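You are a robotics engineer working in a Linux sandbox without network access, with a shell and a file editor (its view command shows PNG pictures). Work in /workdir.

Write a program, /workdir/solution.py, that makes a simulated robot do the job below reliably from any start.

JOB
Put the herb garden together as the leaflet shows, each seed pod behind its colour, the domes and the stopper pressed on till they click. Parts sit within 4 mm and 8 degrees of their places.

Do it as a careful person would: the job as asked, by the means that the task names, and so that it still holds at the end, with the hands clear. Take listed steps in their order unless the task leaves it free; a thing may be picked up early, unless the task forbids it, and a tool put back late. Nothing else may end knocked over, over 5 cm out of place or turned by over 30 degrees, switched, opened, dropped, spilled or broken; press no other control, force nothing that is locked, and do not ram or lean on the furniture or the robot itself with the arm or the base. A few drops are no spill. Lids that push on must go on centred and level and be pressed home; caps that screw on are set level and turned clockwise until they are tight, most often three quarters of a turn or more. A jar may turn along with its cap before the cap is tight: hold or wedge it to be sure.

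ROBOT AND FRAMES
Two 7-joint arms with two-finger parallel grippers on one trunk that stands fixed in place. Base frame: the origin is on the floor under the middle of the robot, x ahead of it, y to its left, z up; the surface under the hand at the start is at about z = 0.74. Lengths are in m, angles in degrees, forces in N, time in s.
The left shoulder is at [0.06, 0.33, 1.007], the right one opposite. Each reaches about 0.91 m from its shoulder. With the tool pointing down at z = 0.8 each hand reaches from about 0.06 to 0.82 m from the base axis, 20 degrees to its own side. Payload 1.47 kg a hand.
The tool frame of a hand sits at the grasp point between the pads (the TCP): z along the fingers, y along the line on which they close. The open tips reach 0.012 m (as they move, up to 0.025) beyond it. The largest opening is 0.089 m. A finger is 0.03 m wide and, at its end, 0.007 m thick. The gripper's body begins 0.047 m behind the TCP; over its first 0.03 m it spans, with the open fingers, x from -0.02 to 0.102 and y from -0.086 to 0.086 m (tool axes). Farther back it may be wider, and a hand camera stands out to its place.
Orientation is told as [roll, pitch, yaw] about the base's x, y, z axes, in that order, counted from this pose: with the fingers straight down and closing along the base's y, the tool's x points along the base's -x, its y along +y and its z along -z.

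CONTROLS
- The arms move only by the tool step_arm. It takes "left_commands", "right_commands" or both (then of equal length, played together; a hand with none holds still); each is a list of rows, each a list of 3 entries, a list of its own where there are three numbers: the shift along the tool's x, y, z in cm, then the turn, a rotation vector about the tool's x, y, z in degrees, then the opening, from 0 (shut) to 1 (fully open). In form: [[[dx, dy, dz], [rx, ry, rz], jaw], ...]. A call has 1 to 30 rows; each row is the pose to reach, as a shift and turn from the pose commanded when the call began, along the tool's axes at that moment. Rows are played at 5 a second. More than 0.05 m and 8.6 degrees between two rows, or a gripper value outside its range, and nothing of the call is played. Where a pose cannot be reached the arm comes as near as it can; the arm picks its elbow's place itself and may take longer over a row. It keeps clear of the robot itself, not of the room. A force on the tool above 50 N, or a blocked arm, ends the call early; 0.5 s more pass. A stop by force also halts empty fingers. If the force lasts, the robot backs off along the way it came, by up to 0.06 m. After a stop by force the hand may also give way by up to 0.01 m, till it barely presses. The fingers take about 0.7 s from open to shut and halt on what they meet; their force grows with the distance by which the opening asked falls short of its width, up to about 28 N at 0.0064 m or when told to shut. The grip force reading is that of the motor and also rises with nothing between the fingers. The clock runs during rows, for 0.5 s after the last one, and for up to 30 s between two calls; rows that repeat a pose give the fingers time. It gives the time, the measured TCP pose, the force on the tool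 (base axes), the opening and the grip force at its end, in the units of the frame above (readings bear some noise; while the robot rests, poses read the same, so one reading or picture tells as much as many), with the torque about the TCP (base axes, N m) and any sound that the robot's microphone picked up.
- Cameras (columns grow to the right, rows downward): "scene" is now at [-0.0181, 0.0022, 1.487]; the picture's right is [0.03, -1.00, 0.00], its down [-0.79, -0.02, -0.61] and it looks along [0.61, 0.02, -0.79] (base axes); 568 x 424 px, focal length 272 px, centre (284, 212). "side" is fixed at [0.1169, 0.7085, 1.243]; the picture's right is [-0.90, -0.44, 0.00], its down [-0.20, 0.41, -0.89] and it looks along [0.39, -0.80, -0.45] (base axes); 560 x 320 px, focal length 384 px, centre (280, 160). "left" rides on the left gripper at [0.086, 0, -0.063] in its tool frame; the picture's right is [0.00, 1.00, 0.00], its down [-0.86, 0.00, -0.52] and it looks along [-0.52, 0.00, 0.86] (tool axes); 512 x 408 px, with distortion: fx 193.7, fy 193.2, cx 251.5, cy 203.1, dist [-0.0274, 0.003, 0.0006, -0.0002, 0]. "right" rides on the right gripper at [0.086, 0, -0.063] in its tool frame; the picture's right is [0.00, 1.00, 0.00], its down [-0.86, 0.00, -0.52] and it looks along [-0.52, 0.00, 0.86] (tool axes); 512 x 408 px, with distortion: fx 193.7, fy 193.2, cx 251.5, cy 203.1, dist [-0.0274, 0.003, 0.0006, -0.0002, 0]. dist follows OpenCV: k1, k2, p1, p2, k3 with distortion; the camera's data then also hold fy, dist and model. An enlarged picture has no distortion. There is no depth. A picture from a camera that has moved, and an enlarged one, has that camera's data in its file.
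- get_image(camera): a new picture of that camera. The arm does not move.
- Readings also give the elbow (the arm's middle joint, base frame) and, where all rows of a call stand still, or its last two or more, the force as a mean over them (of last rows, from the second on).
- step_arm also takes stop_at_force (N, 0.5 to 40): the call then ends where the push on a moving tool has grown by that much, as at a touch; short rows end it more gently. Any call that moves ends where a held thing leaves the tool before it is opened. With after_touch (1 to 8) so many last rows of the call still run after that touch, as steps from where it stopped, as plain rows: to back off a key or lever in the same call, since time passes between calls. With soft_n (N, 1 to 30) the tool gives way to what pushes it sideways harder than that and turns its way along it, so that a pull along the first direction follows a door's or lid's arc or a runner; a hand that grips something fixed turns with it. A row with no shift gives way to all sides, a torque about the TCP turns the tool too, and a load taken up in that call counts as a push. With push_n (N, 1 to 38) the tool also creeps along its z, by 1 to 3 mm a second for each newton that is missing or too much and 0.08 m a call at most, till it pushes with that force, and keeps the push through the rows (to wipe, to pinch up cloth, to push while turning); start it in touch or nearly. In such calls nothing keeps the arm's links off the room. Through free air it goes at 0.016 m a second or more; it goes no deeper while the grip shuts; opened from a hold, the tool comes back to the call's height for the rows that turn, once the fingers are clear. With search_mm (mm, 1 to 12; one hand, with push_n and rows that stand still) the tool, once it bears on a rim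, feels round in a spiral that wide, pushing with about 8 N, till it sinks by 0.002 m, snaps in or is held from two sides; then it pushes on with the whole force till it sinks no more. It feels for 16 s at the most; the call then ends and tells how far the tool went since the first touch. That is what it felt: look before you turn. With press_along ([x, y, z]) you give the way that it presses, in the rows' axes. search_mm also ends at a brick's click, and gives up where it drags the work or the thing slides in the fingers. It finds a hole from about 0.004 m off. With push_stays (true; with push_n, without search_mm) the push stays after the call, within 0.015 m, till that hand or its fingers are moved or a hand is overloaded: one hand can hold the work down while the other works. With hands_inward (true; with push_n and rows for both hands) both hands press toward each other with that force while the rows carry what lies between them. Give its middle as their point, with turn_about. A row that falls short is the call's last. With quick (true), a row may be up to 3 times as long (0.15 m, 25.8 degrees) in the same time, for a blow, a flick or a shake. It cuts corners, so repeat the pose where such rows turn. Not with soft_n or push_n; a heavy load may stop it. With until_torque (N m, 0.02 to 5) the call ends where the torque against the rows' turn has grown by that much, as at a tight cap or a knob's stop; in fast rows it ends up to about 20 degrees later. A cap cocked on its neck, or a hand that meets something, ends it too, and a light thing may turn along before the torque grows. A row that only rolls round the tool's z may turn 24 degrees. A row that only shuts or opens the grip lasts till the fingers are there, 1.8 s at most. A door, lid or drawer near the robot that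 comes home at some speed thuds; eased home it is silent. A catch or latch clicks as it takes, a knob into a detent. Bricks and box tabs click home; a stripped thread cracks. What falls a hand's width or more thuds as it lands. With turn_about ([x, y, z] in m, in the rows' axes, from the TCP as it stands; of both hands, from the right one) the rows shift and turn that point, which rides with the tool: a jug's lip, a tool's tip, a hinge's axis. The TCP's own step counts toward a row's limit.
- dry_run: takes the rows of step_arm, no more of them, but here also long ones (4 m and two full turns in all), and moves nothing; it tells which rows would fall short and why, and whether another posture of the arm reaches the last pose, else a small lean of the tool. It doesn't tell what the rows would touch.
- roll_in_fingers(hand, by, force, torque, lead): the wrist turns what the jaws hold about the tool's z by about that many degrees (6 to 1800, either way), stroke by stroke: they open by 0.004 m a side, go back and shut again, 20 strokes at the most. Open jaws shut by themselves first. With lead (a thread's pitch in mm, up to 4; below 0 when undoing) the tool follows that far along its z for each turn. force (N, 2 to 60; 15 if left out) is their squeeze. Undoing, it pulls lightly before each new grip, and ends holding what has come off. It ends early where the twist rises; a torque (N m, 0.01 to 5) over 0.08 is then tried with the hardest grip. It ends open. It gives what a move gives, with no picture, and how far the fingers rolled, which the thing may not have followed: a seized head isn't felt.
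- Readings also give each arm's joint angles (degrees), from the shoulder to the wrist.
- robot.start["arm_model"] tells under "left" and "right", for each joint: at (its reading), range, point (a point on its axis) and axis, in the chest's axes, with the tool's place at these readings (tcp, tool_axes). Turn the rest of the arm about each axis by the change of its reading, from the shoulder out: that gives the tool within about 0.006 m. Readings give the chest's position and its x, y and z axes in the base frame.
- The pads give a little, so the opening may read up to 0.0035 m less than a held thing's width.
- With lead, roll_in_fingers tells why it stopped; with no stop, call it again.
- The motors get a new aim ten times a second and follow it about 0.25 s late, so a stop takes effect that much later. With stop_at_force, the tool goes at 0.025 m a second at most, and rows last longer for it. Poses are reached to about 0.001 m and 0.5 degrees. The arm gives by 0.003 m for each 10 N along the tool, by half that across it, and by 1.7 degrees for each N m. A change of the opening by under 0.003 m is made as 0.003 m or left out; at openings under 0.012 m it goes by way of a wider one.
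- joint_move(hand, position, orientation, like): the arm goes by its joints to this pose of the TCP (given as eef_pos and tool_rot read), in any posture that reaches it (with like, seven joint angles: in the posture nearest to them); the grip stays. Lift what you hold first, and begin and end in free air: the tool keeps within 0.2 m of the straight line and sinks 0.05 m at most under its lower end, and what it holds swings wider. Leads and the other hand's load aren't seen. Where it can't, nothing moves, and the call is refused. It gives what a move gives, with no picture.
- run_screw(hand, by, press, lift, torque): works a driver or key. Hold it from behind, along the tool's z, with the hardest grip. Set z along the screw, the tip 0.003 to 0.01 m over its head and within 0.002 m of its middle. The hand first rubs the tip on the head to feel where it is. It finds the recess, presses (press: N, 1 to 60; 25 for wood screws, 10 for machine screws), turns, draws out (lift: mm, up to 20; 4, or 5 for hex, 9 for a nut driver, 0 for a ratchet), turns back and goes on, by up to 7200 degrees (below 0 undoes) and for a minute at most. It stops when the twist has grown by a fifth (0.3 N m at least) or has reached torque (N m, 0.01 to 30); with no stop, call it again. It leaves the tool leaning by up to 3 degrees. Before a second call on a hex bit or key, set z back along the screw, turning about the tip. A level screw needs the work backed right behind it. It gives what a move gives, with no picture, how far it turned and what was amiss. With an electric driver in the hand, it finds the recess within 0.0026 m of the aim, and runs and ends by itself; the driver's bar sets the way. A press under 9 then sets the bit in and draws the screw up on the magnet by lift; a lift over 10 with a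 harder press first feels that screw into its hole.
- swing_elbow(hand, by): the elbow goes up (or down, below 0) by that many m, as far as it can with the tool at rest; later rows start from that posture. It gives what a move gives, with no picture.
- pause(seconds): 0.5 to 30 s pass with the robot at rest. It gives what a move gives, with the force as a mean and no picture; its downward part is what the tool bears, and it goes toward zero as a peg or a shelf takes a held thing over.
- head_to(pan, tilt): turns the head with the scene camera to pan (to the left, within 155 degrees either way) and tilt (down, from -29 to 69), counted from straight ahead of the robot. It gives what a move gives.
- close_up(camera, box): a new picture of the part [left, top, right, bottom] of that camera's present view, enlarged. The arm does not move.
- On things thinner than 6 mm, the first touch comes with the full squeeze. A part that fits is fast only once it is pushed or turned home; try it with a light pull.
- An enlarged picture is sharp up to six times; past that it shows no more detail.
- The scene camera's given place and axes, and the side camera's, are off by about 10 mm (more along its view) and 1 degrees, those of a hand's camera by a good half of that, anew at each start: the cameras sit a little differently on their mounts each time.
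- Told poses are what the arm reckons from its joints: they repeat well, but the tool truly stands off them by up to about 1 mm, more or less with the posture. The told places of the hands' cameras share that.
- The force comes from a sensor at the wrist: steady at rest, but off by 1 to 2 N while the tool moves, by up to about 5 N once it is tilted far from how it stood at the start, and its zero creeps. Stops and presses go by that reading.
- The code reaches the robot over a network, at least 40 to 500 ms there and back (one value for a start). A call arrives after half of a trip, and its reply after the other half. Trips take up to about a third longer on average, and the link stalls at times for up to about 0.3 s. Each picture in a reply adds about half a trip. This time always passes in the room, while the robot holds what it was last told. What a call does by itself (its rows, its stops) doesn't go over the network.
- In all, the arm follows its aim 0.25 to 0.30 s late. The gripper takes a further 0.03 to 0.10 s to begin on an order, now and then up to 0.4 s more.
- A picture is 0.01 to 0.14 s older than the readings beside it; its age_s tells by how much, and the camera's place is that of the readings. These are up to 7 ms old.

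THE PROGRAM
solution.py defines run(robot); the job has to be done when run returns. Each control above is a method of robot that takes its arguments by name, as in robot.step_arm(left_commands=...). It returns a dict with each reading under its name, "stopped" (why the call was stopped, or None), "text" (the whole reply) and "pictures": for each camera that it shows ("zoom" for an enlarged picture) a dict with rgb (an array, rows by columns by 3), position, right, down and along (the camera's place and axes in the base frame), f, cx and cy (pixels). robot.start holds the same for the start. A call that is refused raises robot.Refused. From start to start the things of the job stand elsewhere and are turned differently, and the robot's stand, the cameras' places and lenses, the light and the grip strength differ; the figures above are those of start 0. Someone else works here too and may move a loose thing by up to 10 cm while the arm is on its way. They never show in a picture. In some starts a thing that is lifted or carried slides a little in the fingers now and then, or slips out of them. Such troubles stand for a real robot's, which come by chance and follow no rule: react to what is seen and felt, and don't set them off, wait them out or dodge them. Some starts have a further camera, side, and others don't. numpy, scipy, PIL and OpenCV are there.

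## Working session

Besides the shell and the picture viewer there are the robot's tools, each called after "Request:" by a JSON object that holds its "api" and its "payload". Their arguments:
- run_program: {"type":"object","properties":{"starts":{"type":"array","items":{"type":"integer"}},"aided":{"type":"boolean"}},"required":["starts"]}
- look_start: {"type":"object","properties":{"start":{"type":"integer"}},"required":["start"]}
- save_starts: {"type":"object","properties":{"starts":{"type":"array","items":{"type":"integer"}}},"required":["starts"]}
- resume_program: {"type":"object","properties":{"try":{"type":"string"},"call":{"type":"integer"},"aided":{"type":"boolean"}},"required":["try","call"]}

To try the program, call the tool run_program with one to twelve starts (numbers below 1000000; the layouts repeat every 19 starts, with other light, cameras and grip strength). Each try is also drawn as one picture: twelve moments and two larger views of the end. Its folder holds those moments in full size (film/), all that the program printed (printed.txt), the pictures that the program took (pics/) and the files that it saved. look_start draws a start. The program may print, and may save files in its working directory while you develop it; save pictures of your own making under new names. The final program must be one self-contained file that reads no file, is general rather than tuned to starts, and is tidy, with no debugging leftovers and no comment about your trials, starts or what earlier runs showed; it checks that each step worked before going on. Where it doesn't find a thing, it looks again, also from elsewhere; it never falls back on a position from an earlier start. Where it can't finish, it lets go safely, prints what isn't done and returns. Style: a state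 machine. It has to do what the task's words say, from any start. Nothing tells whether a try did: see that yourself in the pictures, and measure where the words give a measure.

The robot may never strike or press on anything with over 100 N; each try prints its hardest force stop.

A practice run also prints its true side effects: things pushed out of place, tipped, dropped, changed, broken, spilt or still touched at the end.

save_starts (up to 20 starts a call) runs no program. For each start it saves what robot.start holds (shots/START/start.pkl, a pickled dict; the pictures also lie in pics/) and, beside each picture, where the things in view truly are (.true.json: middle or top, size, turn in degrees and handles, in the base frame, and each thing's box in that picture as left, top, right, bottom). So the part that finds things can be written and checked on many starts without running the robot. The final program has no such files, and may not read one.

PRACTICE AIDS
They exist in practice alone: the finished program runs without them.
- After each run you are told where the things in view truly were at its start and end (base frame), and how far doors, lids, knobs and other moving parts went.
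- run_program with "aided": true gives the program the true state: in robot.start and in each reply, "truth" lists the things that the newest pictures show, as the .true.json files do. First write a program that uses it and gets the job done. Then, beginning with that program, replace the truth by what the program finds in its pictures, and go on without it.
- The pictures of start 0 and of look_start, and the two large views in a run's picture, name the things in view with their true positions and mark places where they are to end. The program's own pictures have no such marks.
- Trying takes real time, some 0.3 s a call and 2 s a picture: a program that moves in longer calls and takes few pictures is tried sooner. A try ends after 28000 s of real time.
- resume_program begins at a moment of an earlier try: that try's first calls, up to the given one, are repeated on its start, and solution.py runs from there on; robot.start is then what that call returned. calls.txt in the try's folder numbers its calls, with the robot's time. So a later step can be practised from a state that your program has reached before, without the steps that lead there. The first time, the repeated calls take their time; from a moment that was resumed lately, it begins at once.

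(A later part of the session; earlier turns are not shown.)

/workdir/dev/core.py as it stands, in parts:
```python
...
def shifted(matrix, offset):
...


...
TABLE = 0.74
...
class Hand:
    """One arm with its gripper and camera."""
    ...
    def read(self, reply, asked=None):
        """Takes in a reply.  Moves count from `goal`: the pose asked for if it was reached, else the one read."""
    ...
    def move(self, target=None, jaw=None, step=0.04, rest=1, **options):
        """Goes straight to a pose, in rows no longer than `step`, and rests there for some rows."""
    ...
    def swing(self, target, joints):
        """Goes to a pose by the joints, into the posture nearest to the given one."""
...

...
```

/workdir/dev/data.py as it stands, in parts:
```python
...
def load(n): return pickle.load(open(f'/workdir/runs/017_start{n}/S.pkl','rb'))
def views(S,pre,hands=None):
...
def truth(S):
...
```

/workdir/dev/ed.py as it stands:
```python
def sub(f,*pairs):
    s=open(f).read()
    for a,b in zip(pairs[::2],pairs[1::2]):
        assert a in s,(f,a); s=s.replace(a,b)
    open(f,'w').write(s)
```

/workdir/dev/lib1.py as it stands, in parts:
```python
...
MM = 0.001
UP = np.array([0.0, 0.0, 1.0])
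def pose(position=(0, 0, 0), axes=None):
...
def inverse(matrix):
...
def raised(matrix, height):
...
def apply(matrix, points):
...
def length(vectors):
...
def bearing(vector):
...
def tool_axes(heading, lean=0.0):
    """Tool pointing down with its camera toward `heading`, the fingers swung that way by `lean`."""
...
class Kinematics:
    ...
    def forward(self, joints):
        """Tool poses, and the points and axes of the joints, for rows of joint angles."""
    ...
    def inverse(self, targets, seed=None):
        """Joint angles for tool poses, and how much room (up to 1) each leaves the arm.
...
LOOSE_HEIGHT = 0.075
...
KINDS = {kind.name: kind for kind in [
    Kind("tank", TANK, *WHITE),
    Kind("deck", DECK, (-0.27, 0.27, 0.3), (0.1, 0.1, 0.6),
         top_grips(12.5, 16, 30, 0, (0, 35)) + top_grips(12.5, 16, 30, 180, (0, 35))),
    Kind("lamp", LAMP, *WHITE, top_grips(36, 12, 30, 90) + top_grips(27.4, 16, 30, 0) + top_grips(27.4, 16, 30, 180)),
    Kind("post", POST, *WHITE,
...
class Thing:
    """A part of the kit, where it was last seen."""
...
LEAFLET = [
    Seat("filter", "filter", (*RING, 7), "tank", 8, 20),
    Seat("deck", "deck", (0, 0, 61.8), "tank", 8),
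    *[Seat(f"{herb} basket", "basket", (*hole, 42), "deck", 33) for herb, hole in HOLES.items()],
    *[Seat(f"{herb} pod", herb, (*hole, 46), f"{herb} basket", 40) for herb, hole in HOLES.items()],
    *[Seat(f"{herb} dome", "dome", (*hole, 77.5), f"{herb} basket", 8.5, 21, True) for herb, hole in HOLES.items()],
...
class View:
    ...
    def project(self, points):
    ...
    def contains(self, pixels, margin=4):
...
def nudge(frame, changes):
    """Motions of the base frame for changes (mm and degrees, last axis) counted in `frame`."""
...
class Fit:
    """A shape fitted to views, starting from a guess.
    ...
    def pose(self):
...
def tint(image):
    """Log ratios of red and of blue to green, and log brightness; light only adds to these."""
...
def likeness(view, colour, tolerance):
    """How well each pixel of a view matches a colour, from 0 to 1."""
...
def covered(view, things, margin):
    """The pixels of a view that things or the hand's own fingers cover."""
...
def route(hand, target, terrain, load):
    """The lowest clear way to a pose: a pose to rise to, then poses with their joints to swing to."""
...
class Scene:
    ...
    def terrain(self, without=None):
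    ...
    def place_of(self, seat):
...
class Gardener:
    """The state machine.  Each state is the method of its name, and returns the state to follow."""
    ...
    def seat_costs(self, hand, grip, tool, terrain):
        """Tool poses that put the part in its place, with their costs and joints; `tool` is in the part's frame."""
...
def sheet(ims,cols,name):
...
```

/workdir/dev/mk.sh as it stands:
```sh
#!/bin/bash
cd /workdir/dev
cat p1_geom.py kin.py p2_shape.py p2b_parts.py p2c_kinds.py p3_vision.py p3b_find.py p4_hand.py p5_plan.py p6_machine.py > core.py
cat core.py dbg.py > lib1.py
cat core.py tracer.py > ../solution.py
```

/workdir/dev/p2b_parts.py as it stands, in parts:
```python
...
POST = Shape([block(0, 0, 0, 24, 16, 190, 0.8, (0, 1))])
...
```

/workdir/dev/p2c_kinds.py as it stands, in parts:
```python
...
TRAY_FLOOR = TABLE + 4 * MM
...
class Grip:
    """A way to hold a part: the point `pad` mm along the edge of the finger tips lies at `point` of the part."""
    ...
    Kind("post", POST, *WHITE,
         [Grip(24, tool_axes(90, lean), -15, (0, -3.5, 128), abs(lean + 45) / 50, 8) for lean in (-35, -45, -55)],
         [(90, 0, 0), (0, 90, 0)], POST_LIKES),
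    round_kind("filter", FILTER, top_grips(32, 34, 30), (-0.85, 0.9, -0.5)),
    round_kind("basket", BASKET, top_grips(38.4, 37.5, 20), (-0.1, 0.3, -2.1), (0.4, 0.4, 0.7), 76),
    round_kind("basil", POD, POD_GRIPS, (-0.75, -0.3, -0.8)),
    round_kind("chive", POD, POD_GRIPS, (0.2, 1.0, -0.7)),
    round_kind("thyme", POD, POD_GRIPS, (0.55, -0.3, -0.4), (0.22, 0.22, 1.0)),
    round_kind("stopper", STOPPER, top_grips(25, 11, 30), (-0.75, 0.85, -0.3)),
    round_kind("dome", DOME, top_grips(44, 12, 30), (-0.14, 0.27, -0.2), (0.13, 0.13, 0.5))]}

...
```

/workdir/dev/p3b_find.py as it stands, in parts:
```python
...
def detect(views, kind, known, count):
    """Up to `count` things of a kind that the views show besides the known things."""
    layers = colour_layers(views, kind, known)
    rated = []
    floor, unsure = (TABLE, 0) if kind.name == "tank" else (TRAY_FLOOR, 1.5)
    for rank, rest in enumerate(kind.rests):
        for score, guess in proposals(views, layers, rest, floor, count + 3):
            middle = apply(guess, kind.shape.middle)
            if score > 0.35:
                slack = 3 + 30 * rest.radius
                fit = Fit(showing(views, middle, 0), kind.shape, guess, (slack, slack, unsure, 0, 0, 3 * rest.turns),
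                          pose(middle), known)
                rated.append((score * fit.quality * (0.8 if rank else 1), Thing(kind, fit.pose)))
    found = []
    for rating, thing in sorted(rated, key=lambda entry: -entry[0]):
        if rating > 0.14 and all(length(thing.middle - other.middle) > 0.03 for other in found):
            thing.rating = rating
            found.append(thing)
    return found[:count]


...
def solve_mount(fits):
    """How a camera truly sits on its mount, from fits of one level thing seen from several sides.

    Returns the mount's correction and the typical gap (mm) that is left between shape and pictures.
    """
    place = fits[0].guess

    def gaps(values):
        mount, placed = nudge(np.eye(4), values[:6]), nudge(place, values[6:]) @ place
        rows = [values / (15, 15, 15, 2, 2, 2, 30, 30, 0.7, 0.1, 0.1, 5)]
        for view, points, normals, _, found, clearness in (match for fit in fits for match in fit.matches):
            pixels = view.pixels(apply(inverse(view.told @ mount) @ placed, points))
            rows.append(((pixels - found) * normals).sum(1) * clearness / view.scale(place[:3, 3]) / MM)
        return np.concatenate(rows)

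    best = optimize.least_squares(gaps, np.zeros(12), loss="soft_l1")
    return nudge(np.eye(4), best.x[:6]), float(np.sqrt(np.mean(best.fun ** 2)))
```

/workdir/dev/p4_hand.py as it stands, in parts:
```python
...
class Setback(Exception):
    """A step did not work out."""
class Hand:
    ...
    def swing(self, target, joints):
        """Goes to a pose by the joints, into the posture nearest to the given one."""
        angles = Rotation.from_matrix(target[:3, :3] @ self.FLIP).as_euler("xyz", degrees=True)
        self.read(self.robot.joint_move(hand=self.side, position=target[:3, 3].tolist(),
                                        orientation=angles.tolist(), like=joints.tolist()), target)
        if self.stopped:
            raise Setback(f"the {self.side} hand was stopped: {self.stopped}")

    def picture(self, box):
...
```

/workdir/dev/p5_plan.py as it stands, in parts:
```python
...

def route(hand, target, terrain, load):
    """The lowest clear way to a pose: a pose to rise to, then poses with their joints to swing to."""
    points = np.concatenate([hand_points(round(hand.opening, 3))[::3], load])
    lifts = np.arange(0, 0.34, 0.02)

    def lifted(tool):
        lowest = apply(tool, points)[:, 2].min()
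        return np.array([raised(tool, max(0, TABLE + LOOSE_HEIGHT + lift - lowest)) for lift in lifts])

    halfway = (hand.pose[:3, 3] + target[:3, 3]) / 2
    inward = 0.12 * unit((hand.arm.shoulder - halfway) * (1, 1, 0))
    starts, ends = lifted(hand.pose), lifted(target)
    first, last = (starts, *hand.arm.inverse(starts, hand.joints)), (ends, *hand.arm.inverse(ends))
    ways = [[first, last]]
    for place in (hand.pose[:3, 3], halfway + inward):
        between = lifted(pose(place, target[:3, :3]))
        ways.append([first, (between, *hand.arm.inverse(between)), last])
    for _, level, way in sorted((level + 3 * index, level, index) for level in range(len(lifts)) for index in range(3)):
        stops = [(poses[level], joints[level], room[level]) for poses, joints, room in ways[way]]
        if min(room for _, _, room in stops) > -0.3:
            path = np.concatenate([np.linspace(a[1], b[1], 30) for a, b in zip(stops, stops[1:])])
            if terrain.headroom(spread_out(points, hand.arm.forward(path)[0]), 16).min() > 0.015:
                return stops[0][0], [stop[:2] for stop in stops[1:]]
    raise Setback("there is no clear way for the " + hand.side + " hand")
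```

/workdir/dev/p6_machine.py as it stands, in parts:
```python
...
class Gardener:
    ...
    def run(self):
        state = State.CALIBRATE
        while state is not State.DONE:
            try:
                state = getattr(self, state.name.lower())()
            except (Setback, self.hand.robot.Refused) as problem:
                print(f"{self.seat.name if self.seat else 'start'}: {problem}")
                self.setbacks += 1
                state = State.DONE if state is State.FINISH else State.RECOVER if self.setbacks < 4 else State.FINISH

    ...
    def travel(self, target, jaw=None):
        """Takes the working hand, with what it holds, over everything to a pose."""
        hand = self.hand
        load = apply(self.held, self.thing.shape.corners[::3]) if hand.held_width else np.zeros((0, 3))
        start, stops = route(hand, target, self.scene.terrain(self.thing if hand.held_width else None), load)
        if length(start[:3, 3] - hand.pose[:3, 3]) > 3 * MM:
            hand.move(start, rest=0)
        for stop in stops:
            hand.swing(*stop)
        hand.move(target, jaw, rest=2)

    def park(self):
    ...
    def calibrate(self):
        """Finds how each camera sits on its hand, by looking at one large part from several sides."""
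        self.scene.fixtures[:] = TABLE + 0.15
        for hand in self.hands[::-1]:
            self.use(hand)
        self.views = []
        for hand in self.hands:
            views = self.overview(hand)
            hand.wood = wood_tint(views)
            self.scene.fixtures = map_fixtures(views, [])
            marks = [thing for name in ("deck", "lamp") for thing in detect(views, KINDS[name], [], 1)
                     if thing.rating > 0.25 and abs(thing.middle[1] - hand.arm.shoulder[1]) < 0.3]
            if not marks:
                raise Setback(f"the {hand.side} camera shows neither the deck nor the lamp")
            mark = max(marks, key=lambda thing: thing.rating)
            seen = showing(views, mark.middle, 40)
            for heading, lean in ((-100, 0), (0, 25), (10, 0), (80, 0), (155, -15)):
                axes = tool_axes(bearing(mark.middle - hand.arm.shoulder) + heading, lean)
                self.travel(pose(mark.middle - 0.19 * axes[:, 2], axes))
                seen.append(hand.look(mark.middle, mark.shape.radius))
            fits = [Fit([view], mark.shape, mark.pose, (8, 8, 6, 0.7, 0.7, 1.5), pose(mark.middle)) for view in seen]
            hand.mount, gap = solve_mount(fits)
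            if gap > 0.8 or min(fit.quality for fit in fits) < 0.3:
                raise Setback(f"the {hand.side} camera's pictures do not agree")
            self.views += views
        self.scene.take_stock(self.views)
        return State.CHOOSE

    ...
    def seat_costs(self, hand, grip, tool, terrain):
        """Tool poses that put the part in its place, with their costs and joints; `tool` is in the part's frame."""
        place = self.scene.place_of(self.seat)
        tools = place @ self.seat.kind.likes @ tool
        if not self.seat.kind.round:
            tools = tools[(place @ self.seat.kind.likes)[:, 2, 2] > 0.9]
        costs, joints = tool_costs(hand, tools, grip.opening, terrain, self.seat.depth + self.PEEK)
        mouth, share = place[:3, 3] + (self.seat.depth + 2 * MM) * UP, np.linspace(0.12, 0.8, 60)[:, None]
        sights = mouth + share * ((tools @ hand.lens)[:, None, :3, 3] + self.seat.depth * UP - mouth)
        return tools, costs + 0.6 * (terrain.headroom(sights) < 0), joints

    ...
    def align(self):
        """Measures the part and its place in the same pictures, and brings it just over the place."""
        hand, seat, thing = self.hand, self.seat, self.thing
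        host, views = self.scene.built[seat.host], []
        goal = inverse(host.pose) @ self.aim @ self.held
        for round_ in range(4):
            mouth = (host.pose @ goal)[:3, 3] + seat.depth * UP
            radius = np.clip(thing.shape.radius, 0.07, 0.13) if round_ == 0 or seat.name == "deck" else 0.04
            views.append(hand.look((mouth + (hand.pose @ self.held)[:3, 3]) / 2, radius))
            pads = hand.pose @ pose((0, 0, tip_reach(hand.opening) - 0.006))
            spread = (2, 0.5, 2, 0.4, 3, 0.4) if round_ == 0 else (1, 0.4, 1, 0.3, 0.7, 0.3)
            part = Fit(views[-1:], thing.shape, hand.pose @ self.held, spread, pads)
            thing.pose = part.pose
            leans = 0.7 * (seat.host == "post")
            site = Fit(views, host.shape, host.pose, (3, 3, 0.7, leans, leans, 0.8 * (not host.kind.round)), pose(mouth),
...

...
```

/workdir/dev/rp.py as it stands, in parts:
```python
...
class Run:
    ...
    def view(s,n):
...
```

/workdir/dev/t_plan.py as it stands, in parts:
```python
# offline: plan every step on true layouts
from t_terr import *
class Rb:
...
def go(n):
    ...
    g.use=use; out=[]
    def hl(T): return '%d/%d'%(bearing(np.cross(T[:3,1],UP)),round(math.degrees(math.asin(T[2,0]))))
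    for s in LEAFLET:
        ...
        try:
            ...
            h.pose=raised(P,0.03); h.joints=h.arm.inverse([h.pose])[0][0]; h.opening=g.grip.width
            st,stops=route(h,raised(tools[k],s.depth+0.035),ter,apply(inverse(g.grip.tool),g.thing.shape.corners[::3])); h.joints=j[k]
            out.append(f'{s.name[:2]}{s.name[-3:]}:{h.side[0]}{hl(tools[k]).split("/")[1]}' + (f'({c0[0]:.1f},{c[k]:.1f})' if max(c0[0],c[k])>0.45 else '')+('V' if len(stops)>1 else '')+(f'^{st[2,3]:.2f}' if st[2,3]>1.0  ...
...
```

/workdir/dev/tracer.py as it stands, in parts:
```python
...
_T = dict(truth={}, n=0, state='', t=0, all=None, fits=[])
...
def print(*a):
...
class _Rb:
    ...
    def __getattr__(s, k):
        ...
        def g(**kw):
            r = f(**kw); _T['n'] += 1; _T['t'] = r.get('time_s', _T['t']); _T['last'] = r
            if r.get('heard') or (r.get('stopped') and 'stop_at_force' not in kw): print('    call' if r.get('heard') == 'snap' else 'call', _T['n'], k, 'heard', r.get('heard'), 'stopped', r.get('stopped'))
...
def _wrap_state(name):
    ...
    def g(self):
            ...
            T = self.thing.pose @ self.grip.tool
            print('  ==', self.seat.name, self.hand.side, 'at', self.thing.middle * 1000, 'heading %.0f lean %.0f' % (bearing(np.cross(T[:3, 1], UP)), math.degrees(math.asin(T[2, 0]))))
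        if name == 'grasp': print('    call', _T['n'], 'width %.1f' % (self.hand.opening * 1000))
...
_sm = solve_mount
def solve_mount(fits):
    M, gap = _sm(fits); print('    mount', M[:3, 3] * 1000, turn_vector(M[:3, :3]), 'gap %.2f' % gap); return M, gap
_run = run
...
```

```bash
cd /workdir/dev; cat > e8.py <<'E'
from rp import *
ims=[]
for s in (2,3):
    r=Run(f'021_start{s}')
    for n in r.ns:
        V=r.t['views'][n]
        if V['side']=='right' and V['state'] in('calibrate','survey') and V['T'][2,3]>1.09 and abs(V['T'][1,3])>0.3:
            v=r.view(n); k=KINDS['thyme']; t=[t for t in v.truth if 'thyme' in t['name']][0]
            uv=v.project(np.array(t['centre'])).astype(int); print(s,n,tint(v.image[uv[1]-2:uv[1]+3,uv[0]-2:uv[0]+3]).mean((0,1))-v.hand.wood, v.hand.wood)
            L=likeness(v,k.colour,k.tolerance); ims+=[v.image.astype('u1'),np.dstack([L*255]*3).astype('u1')]
sheet([cv2.resize(i,None,fx=.72,fy=.72) for i in ims],4,'/tmp/m.png')
E
python e8.py; grep stock ../runs/021_start[23]/log.txt | cut -c1-600
```

```text
2 31 [ 0.51 -0.47 -0.79] [ 0.25 -0.4   4.94]
2 205 [ 0.51 -0.46 -0.73] [ 0.25 -0.4   4.94]
3 31 [ 0.5  -0.5  -0.79] [ 0.22 -0.37  5.05]
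3 204 [ 0.51 -0.47 -0.68] [ 0.22 -0.37  5.05]
../runs/021_start2/log.txt:    stock tank[531 106 775]t0r0.33 deck[512 333 759]t0r0.66 lamp[ 562 -247  762]t0r0.48 post[ 531 -338  754]t90r0.47 filter[633 458 770]t0r0.33 basket[483 469 765]t0r0.45 basket[558 463 766]t0r0.44 basket[407 474 766]t0r0.33 basil[ 409 -255  774]t0r0.32 chive[ 410 -130  774]t0r0.37 stopper[ 479 -284  756]t0r0.30 dome[ 577 -127  762]t0r0.26 dome[ 499 -139  761]t0r0.26 dome[ 654 -129  761]t0r0.24
../runs/021_start2/log.txt:    stock tank[530 102 775]t0r0.33 lamp[ 562 -247  762]t0r0.48 post[ 531 -338  754]t90r0.47 stopper[ 479 -284  756]t0r0.30 dome[ 577 -127  762]t0r0.26 dome[ 499 -139  761]t0r0.26 dome[ 654 -129  761]t0r0.24 thyme[ 410 -192  774]t0r0.33
../runs/021_start3/log.txt:    stock tank[513 101 775]t0r0.41 deck[535 330 759]t0r0.59 lamp[ 567 -219  763]t0r0.53 post[ 551 -313  752]t90r0.44 filter[653 459 770]t0r0.33 basket[502 465 766]t0r0.39 basket[426 468 765]t0r0.37 basket[578 462 766]t0r0.37 basil[ 418 -250  773]t0r0.33 chive[ 400 -126  774]t0r0.37 stopper[ 491 -267  755]t0r0.32 dome[565 -98 762]t0r0.26 dome[641 -88 762]t0r0.25 dome[ 461 -107  761]t0r0.24
../runs/021_start3/log.txt:    stock tank[513  97 775]t0r0.41 lamp[ 567 -219  763]t0r0.53 post[ 551 -313  752]t90r0.44 stopper[ 491 -267  755]t0r0.32 dome[565 -98 762]t0r0.26 dome[641 -88 762]t0r0.25 dome[ 461 -107  761]t0r0.24 thyme[ 409 -187  773]t0r0.31
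```

View /tmp/m.png

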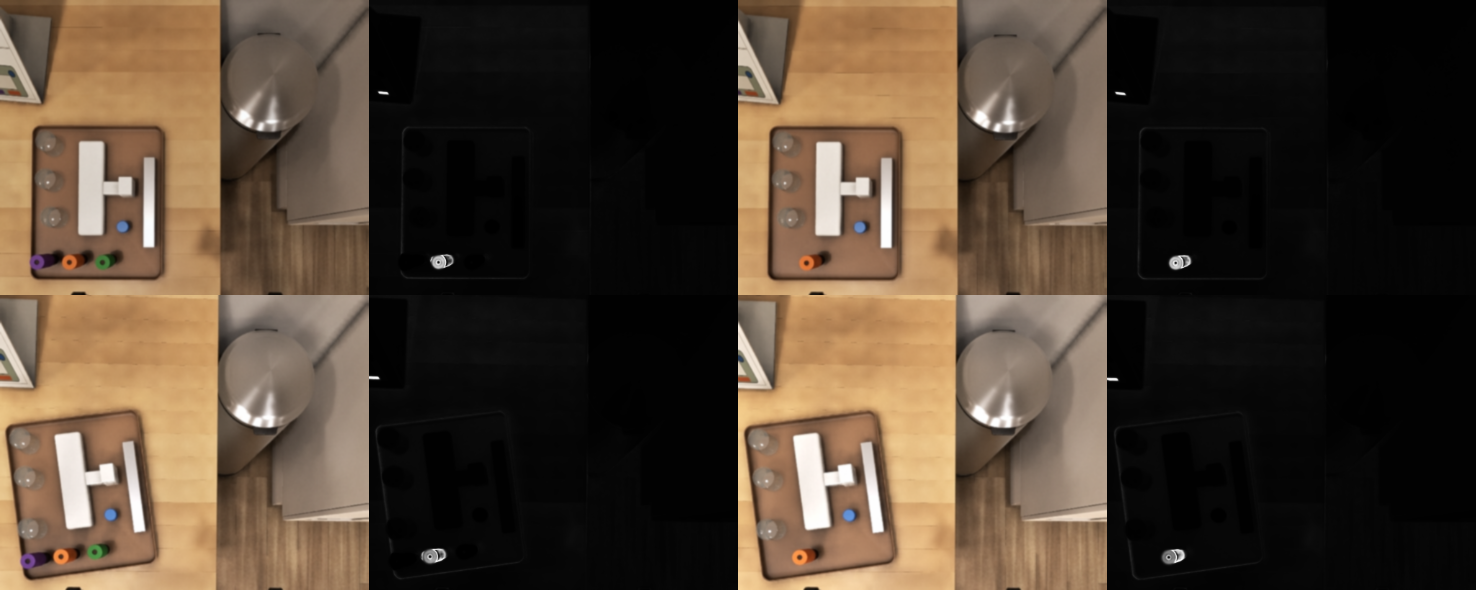

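```bash
cd /workdir/dev; ls /tmp/fix*.npy | wc -l; cat > e9.py <<'E'
from rp import *
np.set_printoptions(precision=2,suppress=True,linewidth=200)
out={}; woods=[]
for d in sorted(glob.glob(f'/workdir/runs/021_*')):
    r=Run(d.split('/')[-1])
    for n in r.ns:
        V=r.t['views'][n]
        if V['state']=='calibrate' and V['T'][2,3]>1.09 or V['state']=='approach':
            v=r.view(n); TR=truth(dict(truth=[t for t in v.truth if t['tilt']==0 and t['foot_top_z'][0]<0.75])); ti=tint(v.image)-v.hand.wood
            things=[Thing(KINDS[k],T) for k,T in TR]
            for t in things:
                if not v.contains(v.project(t.middle),20): continue
                m=covered(v,[t],0)&~covered(v,[],3); m=cv2.erode(np.uint8(m),np.ones((3,3)))>0
                if m.sum()>20: s=ti[m]; out.setdefault(t.kind.name,[]).append(s[np.random.choice(len(s),100)])
    r.cache={}
for k,v in out.items():
    a=np.concatenate(v); K=KINDS[k]; L=[(1/(1+(0.7*(((s-K.colour)/K.tolerance)**2).sum(1))**2)).mean() for s in v]
    print(f'{k:8s}',len(v),'10%',np.percentile(a,10,0),'med',np.median(a,0),'90%',np.percentile(a,90,0),'now',K.colour,K.tolerance,'like %.2f %.2f'%(np.min(L),np.mean(L)))
E
python e9.py
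```

```text
12
filter   24 10% [-0.81  0.68 -1.25] med [-0.7   0.83 -0.69] 90% [-0.39  0.87 -0.33] now [-0.85  0.9  -0.5 ] [0.3 0.3 1. ] like 0.59 0.71
deck     29 10% [-0.28  0.16 -0.43] med [-0.24  0.25  0.22] 90% [-0.04  0.29  0.34] now [-0.27  0.27  0.3 ] [0.1 0.1 0.6] like 0.54 0.74
basket   106 10% [-0.2   0.13 -2.8 ] med [-0.09  0.29 -1.82] 90% [ 0.06  0.38 -1.01] now [-0.1  0.3 -2.1] [0.4 0.4 0.7] like 0.23 0.68
tank     23 10% [-0.22  0.28 -0.24] med [-0.2   0.33  0.23] 90% [-0.16  0.35  0.4 ] now [-0.22  0.34  0.3 ] [0.13 0.13 0.8 ] like 0.78 0.90
basil    27 10% [-0.9  -0.47 -1.64] med [-0.81 -0.32 -0.9 ] 90% [-0.33 -0.17 -0.44] now [-0.75 -0.3  -0.8 ] [0.3 0.3 1. ] like 0.64 0.79
chive    32 10% [ 0.17  0.63 -1.59] med [ 0.24  1.04 -0.77] 90% [ 0.38  1.1  -0.28] now [ 0.2  1.  -0.7] [0.3 0.3 1. ] like 0.54 0.81
thyme    42 10% [ 0.28 -0.52 -1.71] med [ 0.48 -0.33 -0.82] 90% [ 0.6  -0.04 -0.21] now [ 0.55 -0.3  -0.4 ] [0.22 0.22 1.  ] like 0.33 0.62
lamp     24 10% [-0.22  0.32  0.11] med [-0.2   0.35  0.43] 90% [-0.17  0.37  0.5 ] now [-0.22  0.34  0.3 ] [0.13 0.13 0.8 ] like 0.85 0.96
dome     96 10% [-0.15  0.17 -0.52] med [-0.1   0.24 -0.33] 90% [-0.02  0.28 -0.17] now [-0.14  0.27 -0.2 ] [0.13 0.13 0.5 ] like 0.63 0.83
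stopper  25 10% [-0.78  0.71 -1.  ] med [-0.66  0.82 -0.39] 90% [-0.44  0.88 -0.12] now [-0.75  0.85 -0.3 ] [0.3 0.3 1. ] like 0.65 0.84
```

```bash
cd /workdir/dev; python - <<'E'
from ed import sub
sub('p2c_kinds.py','''(0.55, -0.3, -0.4), (0.22, 0.22, 1.0))''','''(0.5, -0.35, -0.7), (0.2, 0.3, 1.2))''',
 '(-0.1, 0.3, -2.1), (0.4, 0.4, 0.7)','(-0.1, 0.3, -2.0), (0.3, 0.3, 0.8)',
 '(-0.85, 0.9, -0.5)','(-0.72, 0.83, -0.7)','(-0.75, 0.85, -0.3)','(-0.68, 0.82, -0.45)','(-0.14, 0.27, -0.2)','(-0.11, 0.25, -0.3)',
 '''[Grip(24, tool_axes(90, lean), -15, (0, -3.5, 128), abs(lean + 45) / 50, 8) for lean in (-35, -45, -55)],''',
 '''[Grip(24, tool_axes(90, lean), -15, (0, -3.5, 128), abs(lean + 45) / 50, 8) for lean in range(-60, -20, 5)],''')
sub('p3b_find.py','''    Returns the mount's correction and the typical gap (mm) that is left between shape and pictures.''',
'''    Returns the mount's correction, the thing's pose and the typical gap (mm) between shape and pictures.''',
'30, 30, 0.7, 0.1, 0.1, 5)','30, 30, 0.01, 0.02, 0.02, 5)',
'return nudge(np.eye(4), best.x[:6]), float(','return nudge(np.eye(4), best.x[:6]), nudge(place, best.x[6:]) @ place, float(',
'if score > 0.35:','if score > 0.25:')
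sub('p6_machine.py','''            fits = [Fit([view], mark.shape, mark.pose, (8, 8, 6, 0.7, 0.7, 1.5), pose(mark.middle)) for view in seen]
            hand.mount, gap = solve_mount(fits)
''','''            mark.pose[2, 3] = TRAY_FLOOR
            for spread in ((9, 9, 7, 0.7, 0.7, 1.5), (3, 3, 3, 0.3, 0.3, 0.5), (1, 1, 1, 0.2, 0.2, 0.3)):
                fits = [Fit([view], mark.shape, mark.pose, spread, pose(mark.middle)) for view in seen]
                hand.mount, mark.pose, gap = solve_mount(fits)
''',
'''        mouth, share = place[:3, 3] + (self.seat.depth + 2 * MM) * UP, np.linspace(0.12, 0.8, 60)[:, None]
        sights = mouth + share * ((tools @ hand.lens)[:, None, :3, 3] + self.seat.depth * UP - mouth)
''','''        mouth, share = place[:3, 3] + (self.seat.depth + 2 * MM) * UP, np.linspace(0.3, 0.8, 50)[:, None]
        sights = mouth + share * ((tools @ hand.lens)[:, None, :3, 3] + self.seat.depth * UP - mouth)
''',
'''            spread = (2, 0.5, 2, 0.4, 3, 0.4) if round_ == 0 else (1, 0.4, 1, 0.3, 0.7, 0.3)
            part = Fit(views[-1:], thing.shape, hand.pose @ self.held, spread, pads)
''','''            part = Fit(views[-1:], thing.shape, hand.pose @ self.held, (2, 0.5, 3, 0.2, 0.2, 0.3), pads)
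            turned = Fit(views[-1:], thing.shape, hand.pose @ self.held, (2, 0.5, 3, 0.4, 3, 0.4), pads)
            if turned.quality > 1.1 * part.quality:
                part = turned
''','self.setbacks < 4','self.setbacks < 6')
sub('tracer.py',"M, gap = _sm(fits);","M, P, gap = _sm(fits);","return M, gap","return M, P, gap")
E
./mk.sh; sed -i 's/^from t_terr import \*/from data import */' t_plan.py; time python t_plan.py 1 6 8 13 14 15
```

```text
1 fiter:l0 deeck:l0 baket:l0 chket:l0 thket:l0 bapod:l0 chpod:l0 thpod:l0 baome:r0 chome:r0 thome:l0 stper:l10 poost:l-45(0.6,0.0) laamp:r-20 0.7s
6 fiter:l0 deeck:l0 baket:l0 chket:l10 thket:l20 bapod:r0 chpod:r10 thpod:r-10 baome:r0 chome:r0 thome:r0 stper:r-10 poost:r-45(1.7,0.2) laamp:r0 0.6s
8 fiter:l0 deeck:l-10 baket:l0 chket:l0 thket:l0 bapod:r10 chpod:r-10 thpod:r0 baome:r-10 chome:r0 thome:r0 stper:r0 poost:r-60(0.5,0.4) laamp:r0 0.6s
13 fiter:l0 deeck:l0 baket:l0 chket:l0 thket:l0 bapod:r0 chpod:r10 thpod:r0 baome:r-10 chome:r0 thome:r0 stper:r0 poost:r-60(1.0,0.0)V laamp:r0 0.6s
14 fiter:l10 deeck:l-10 baket:l-20 chket:l0 thket:l0 bapod:l20 chpod:l10 thpod:r0 baome:r30 chome:r20 thome:r0 stper:r0 poost:r-45(0.1,1.0) laamp:r20 0.7s
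15 fiter:l0V deeck:l0 baket:l0 chket:l10 thket:l-20 bapod:r0 chpod:r0 thpod:r-10 baome:r-10 chome:r0 thome:r10 stper:r20 poost:r-45 laamp:r10 0.7s
real	0m50.529s
user	0m50.437s
sys	0m0.284s
```

```bash
cd /workdir/dev; cat > e10.py <<'E'
from rp import *
class Rb:
    start=pickle.load(open('/workdir/shots/0/start.pkl','rb'))
r=Run('021_start2'); g=Gardener(Rb); h=g.hand=g.hands[1]; sc=g.scene
P=r.fits('approach','POST')[-1]['pose']; tank=r.fits('align','TANK')[-1]['pose']; g.seat=LEAFLET[-2]; g.thing=Thing(KINDS['post'],P)
sc.built={'tank':Thing(KINDS['tank'],tank)}
for s in LEAFLET[:-2]: sc.built[s.name]=Thing(s.kind,sc.place_of(s))
g.grip=[x for x in KINDS['post'].grips if x.cost==0][0]; h.pose=raised(P@g.grip.tool,0.03); h.joints=h.arm.inverse([h.pose])[0][0]; h.opening=.024
print(h.joints); ter=sc.terrain(); tools,c,j=g.seat_costs(h,g.grip,g.grip.tool,ter); print(c,j); k=(c+abs(j[:,6]-h.joints[6])/1200).argmin()
st,stops=route(h,raised(tools[k],.075),ter,apply(inverse(g.grip.tool),POST.corners))
J=[h.arm.inverse([st],h.joints)[0][0]]+[s[1] for s in stops]; print(np.array(J))
for a,b in zip(J,J[1:]): print(h.arm.forward(np.linspace(a,b,9))[0][:,:3,3])
E
python e10.py
```

```text
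[ -1.72  16.95   0.1  164.83  -1.21 -46.78  -0.09]
[ inf 0.29] [[ 144.66   72.59  -81.06  163.56 -227.43   39.94 -150.91]
 [  29.37   10.75    2.95  124.74   74.36   30.06   73.45]]
[[ -1.91   4.14   0.12 167.06  -1.71 -36.21   0.36]
 [ 30.22   2.99   0.86 123.35  61.28  34.68  88.44]]
[[ 0.49 -0.34  0.85]
 [ 0.51 -0.33  0.85]
 [ 0.53 -0.31  0.85]
 [ 0.55 -0.28  0.86]
 [ 0.55 -0.24  0.87]
 [ 0.56 -0.19  0.88]
 [ 0.55 -0.12  0.91]
 [ 0.54 -0.05  0.94]
 [ 0.51  0.02  0.98]]
```

```bash
cd /workdir/dev; cat core.py - > ../solution.py <<'E'

import pickle
def run(robot):
    np.set_printoptions(precision=2,suppress=True,linewidth=200)
    now=robot.start; s0=pickle.load(open('/workdir/shots/0/start.pkl','rb'))
    class R:
        start=s0
        def __getattr__(s,k): return getattr(robot,k)
    h=Hand(R(),'right'); h.read(now); h.jaw=0
    print(h.joints, h.pose[:3,3], now['right_elbow'], now['left_eef_pos'], now['left_elbow'])
    def tr(name,T,J=None):
        J=h.arm.inverse([T],J)[0][0]
        try: h.swing(T,J); print(name,'ok',h.joints,J); return True
        except robot.Refused as e: print(name,'refused',e,J)
    P=h.pose.copy()
    tr('up5',raised(P,0.05),h.joints)
    tr('out5',shifted(P,(0.05,0,0.05)),h.joints)
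    park=pose((0.45,-0.3,TABLE+0.36),tool_axes(0))
    for d in [(0,0,0.03),(0.03,0,0.03),(0.06,0,0.03),(0.09,0,0.05),(0.12,0,0.08)]:
        h.move(shifted(P,d)); print(d,h.joints)
        if tr('park',park): break
E
```

```text
(no output)
```

Request:
{"api": "resume_program", "payload": {"try": "021_start2", "call": 333}}

```text
start 2: the program ran to its end; ended at 561 s after 4 calls; force stops 0; side effects: garden post is still touched; picture: runs/022_start2/film.png
truly, at the start (base frame, m): herb garden tank middle [0.529, 0.104, 0.775], turned 166.0 degrees; filter cartridge middle [0.633, 0.459, 0.77], turned -94.0 degrees; grow deck middle [0.512, 0.334, 0.76], turned -4.0 degrees; net basket middle [0.406, 0.475, 0.766], turned -94.0 degrees; basil seed pod middle [0.409, -0.255, 0.772], turned -90.0 degrees; net basket middle [0.482, 0.469, 0.766], turned -94.0 degrees; chive seed pod middle [0.41, -0.13, 0.772], turned -90.0 degrees; net basket middle [0.558, 0.464, 0.766], turned -94.0 degrees; thyme seed pod middle [0.41, -0.192, 0.772], turned -90.0 degrees; lamp post middle [0.531, -0.337, 0.752], turned -90.0 degrees; grow lamp middle [0.561, -0.246, 0.761], turned 180.0 degrees; sprouting dome middle [0.654, -0.127, 0.761], turned -90.0 degrees; sprouting dome middle [0.577, -0.127, 0.761], turned -90.0 degrees; sprouting dome middle [0.499, -0.138, 0.761], turned -22.0 degrees; filler stopper middle [0.479, -0.283, 0.755], turned -90.0 degrees; brown parts tray middle [0.531, -0.225, 0.747], turned -90.0 degrees
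truly, at the end (base frame, m): herb garden tank middle [0.534, 0.107, 0.775], turned 165.0 degrees; filter cartridge middle [0.569, 0.089, 0.773], turned -34.0 degrees; grow deck middle [0.538, 0.121, 0.818], turned 165.0 degrees; net basket middle [0.468, 0.148, 0.804], turned -147.0 degrees; basil seed pod middle [0.611, 0.111, 0.814], turned -43.0 degrees; net basket middle [0.612, 0.111, 0.804], turned -140.0 degrees; chive seed pod middle [0.54, 0.129, 0.814], turned -60.0 degrees; net basket middle [0.54, 0.129, 0.804], turned -123.0 degrees; thyme seed pod middle [0.467, 0.148, 0.814], turned -62.0 degrees; lamp post middle [0.461, -0.299, 1.054], turned -90.0 degrees; grow lamp middle [0.561, -0.246, 0.761], turned 180.0 degrees; sprouting dome middle [0.468, 0.148, 0.834], turned -60.0 degrees; sprouting dome middle [0.612, 0.111, 0.834], turned -75.0 degrees; sprouting dome middle [0.54, 0.129, 0.834], turned 8.0 degrees; filler stopper middle [0.422, 0.119, 0.817], turned -135.0 degrees; brown parts tray middle [0.531, -0.225, 0.747], turned -90.0 degrees
[  6.4   4.   -8.4 167.2  -2.7 -36.1   1.7] [ 0.49 -0.34  0.85] [0.1329, -0.33, 1.296] [0.35, 0.4499, 1.0999] [-0.0401, 0.29, 1.284]
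up5 ok [  6.  -10.8  -6.6 167.8   1.7 -22.   -2.4] [  5.98 -10.71  -6.56 167.82   1.9  -22.    -2.46]
out5 ok [  7.1  -1.8  -8.4 158.1  -1.4 -21.    0.7] [  7.56  -1.83  -9.   158.13  -1.73 -21.13   0.89]
(0, 0, 0.03) [  6.7  -5.1  -8.1 167.9  -0.6 -27.7  -0.5]
park ok [  4.6 -16.7  -0.1 112.2  -0.1  84.4   4.5] [  4.4  -16.56  -0.   112.16   0.    84.4    4.37]
```

```bash
cd /workdir/dev; python - <<'E'
from ed import sub
sub('p5_plan.py','def route(hand, target, terrain, load):','def route(hand, target, terrain, load, rise):',
'''then poses with their joints to swing to."""''','''then poses with their joints to swing to.

    `load` holds points of what the hand carries, and `rise` is the least height of the way over its ends.
    """''','max(0, TABLE + LOOSE_HEIGHT + lift - lowest)','rise + max(0, TABLE + LOOSE_HEIGHT + lift - lowest)')
sub('p4_hand.py','''        """Goes to a pose by the joints, into the posture nearest to the given one."""
        angles = Rotation.from_matrix(target[:3, :3] @ self.FLIP).as_euler("xyz", degrees=True)
        self.read(self.robot.joint_move(hand=self.side, position=target[:3, 3].tolist(),
                                        orientation=angles.tolist(), like=joints.tolist()), target)
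        if self.stopped:
            raise Setback(f"the {self.side} hand was stopped: {self.stopped}")
''','''        """Goes to a pose by the joints, into the posture nearest to the given one; tells whether it could."""
        angles = Rotation.from_matrix(target[:3, :3] @ self.FLIP).as_euler("xyz", degrees=True)
        try:
            reply = self.robot.joint_move(hand=self.side, position=target[:3, 3].tolist(),
                                          orientation=angles.tolist(), like=joints.tolist())
        except self.robot.Refused:
            return False
        self.read(reply, target)
        if self.stopped:
            raise Setback(f"the {self.side} hand was stopped: {self.stopped}")
        return True
''')
sub('p6_machine.py','''        start, stops = route(hand, target, self.scene.terrain(self.thing if hand.held_width else None), load)
        if length(start[:3, 3] - hand.pose[:3, 3]) > 3 * MM:
            hand.move(start, rest=0)
        for stop in stops:
            hand.swing(*stop)
        hand.move(target, jaw, rest=2)
''','''        terrain = self.scene.terrain(self.thing if hand.held_width else None)
        for rise in (0, 0.03, 0.05, 0.07):
            start, stops = route(hand, target, terrain, load, rise)
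            if length(start[:3, 3] - hand.pose[:3, 3]) > 3 * MM:
                hand.move(start, rest=0)
            if all(hand.swing(*stop) for stop in stops):
                return hand.move(target, jaw, rest=2)
        raise Setback(f"the {hand.side} arm finds no way")
''')
sub('tracer.py','bearing(np.cross(T[:3, 1], UP))','bearing(np.cross(UP, T[:3, 1]))',
"            r = f(**kw); _T['n'] += 1;","""            try: r = f(**kw)
            except s.Refused as e: print('refused', k, str(e)[:80]); raise
            _T['n'] += 1;""")
sub('t_plan.py','g.thing.shape.corners[::3]))','g.thing.shape.corners[::3]),0)','np.cross(T[:3,1],UP)','np.cross(UP,T[:3,1])')
E
./mk.sh; python t_plan.py 5
```

```text
5 fiter:l0 deeck:l0 baket:l0 chket:l0 thket:l0V bapod:r0 chpod:r0 thpod:r0 baome:r0 chome:r0 thome:r0 stper:r0 poost:r-45(0.6,0.1) laamp:r10 0.7s
```

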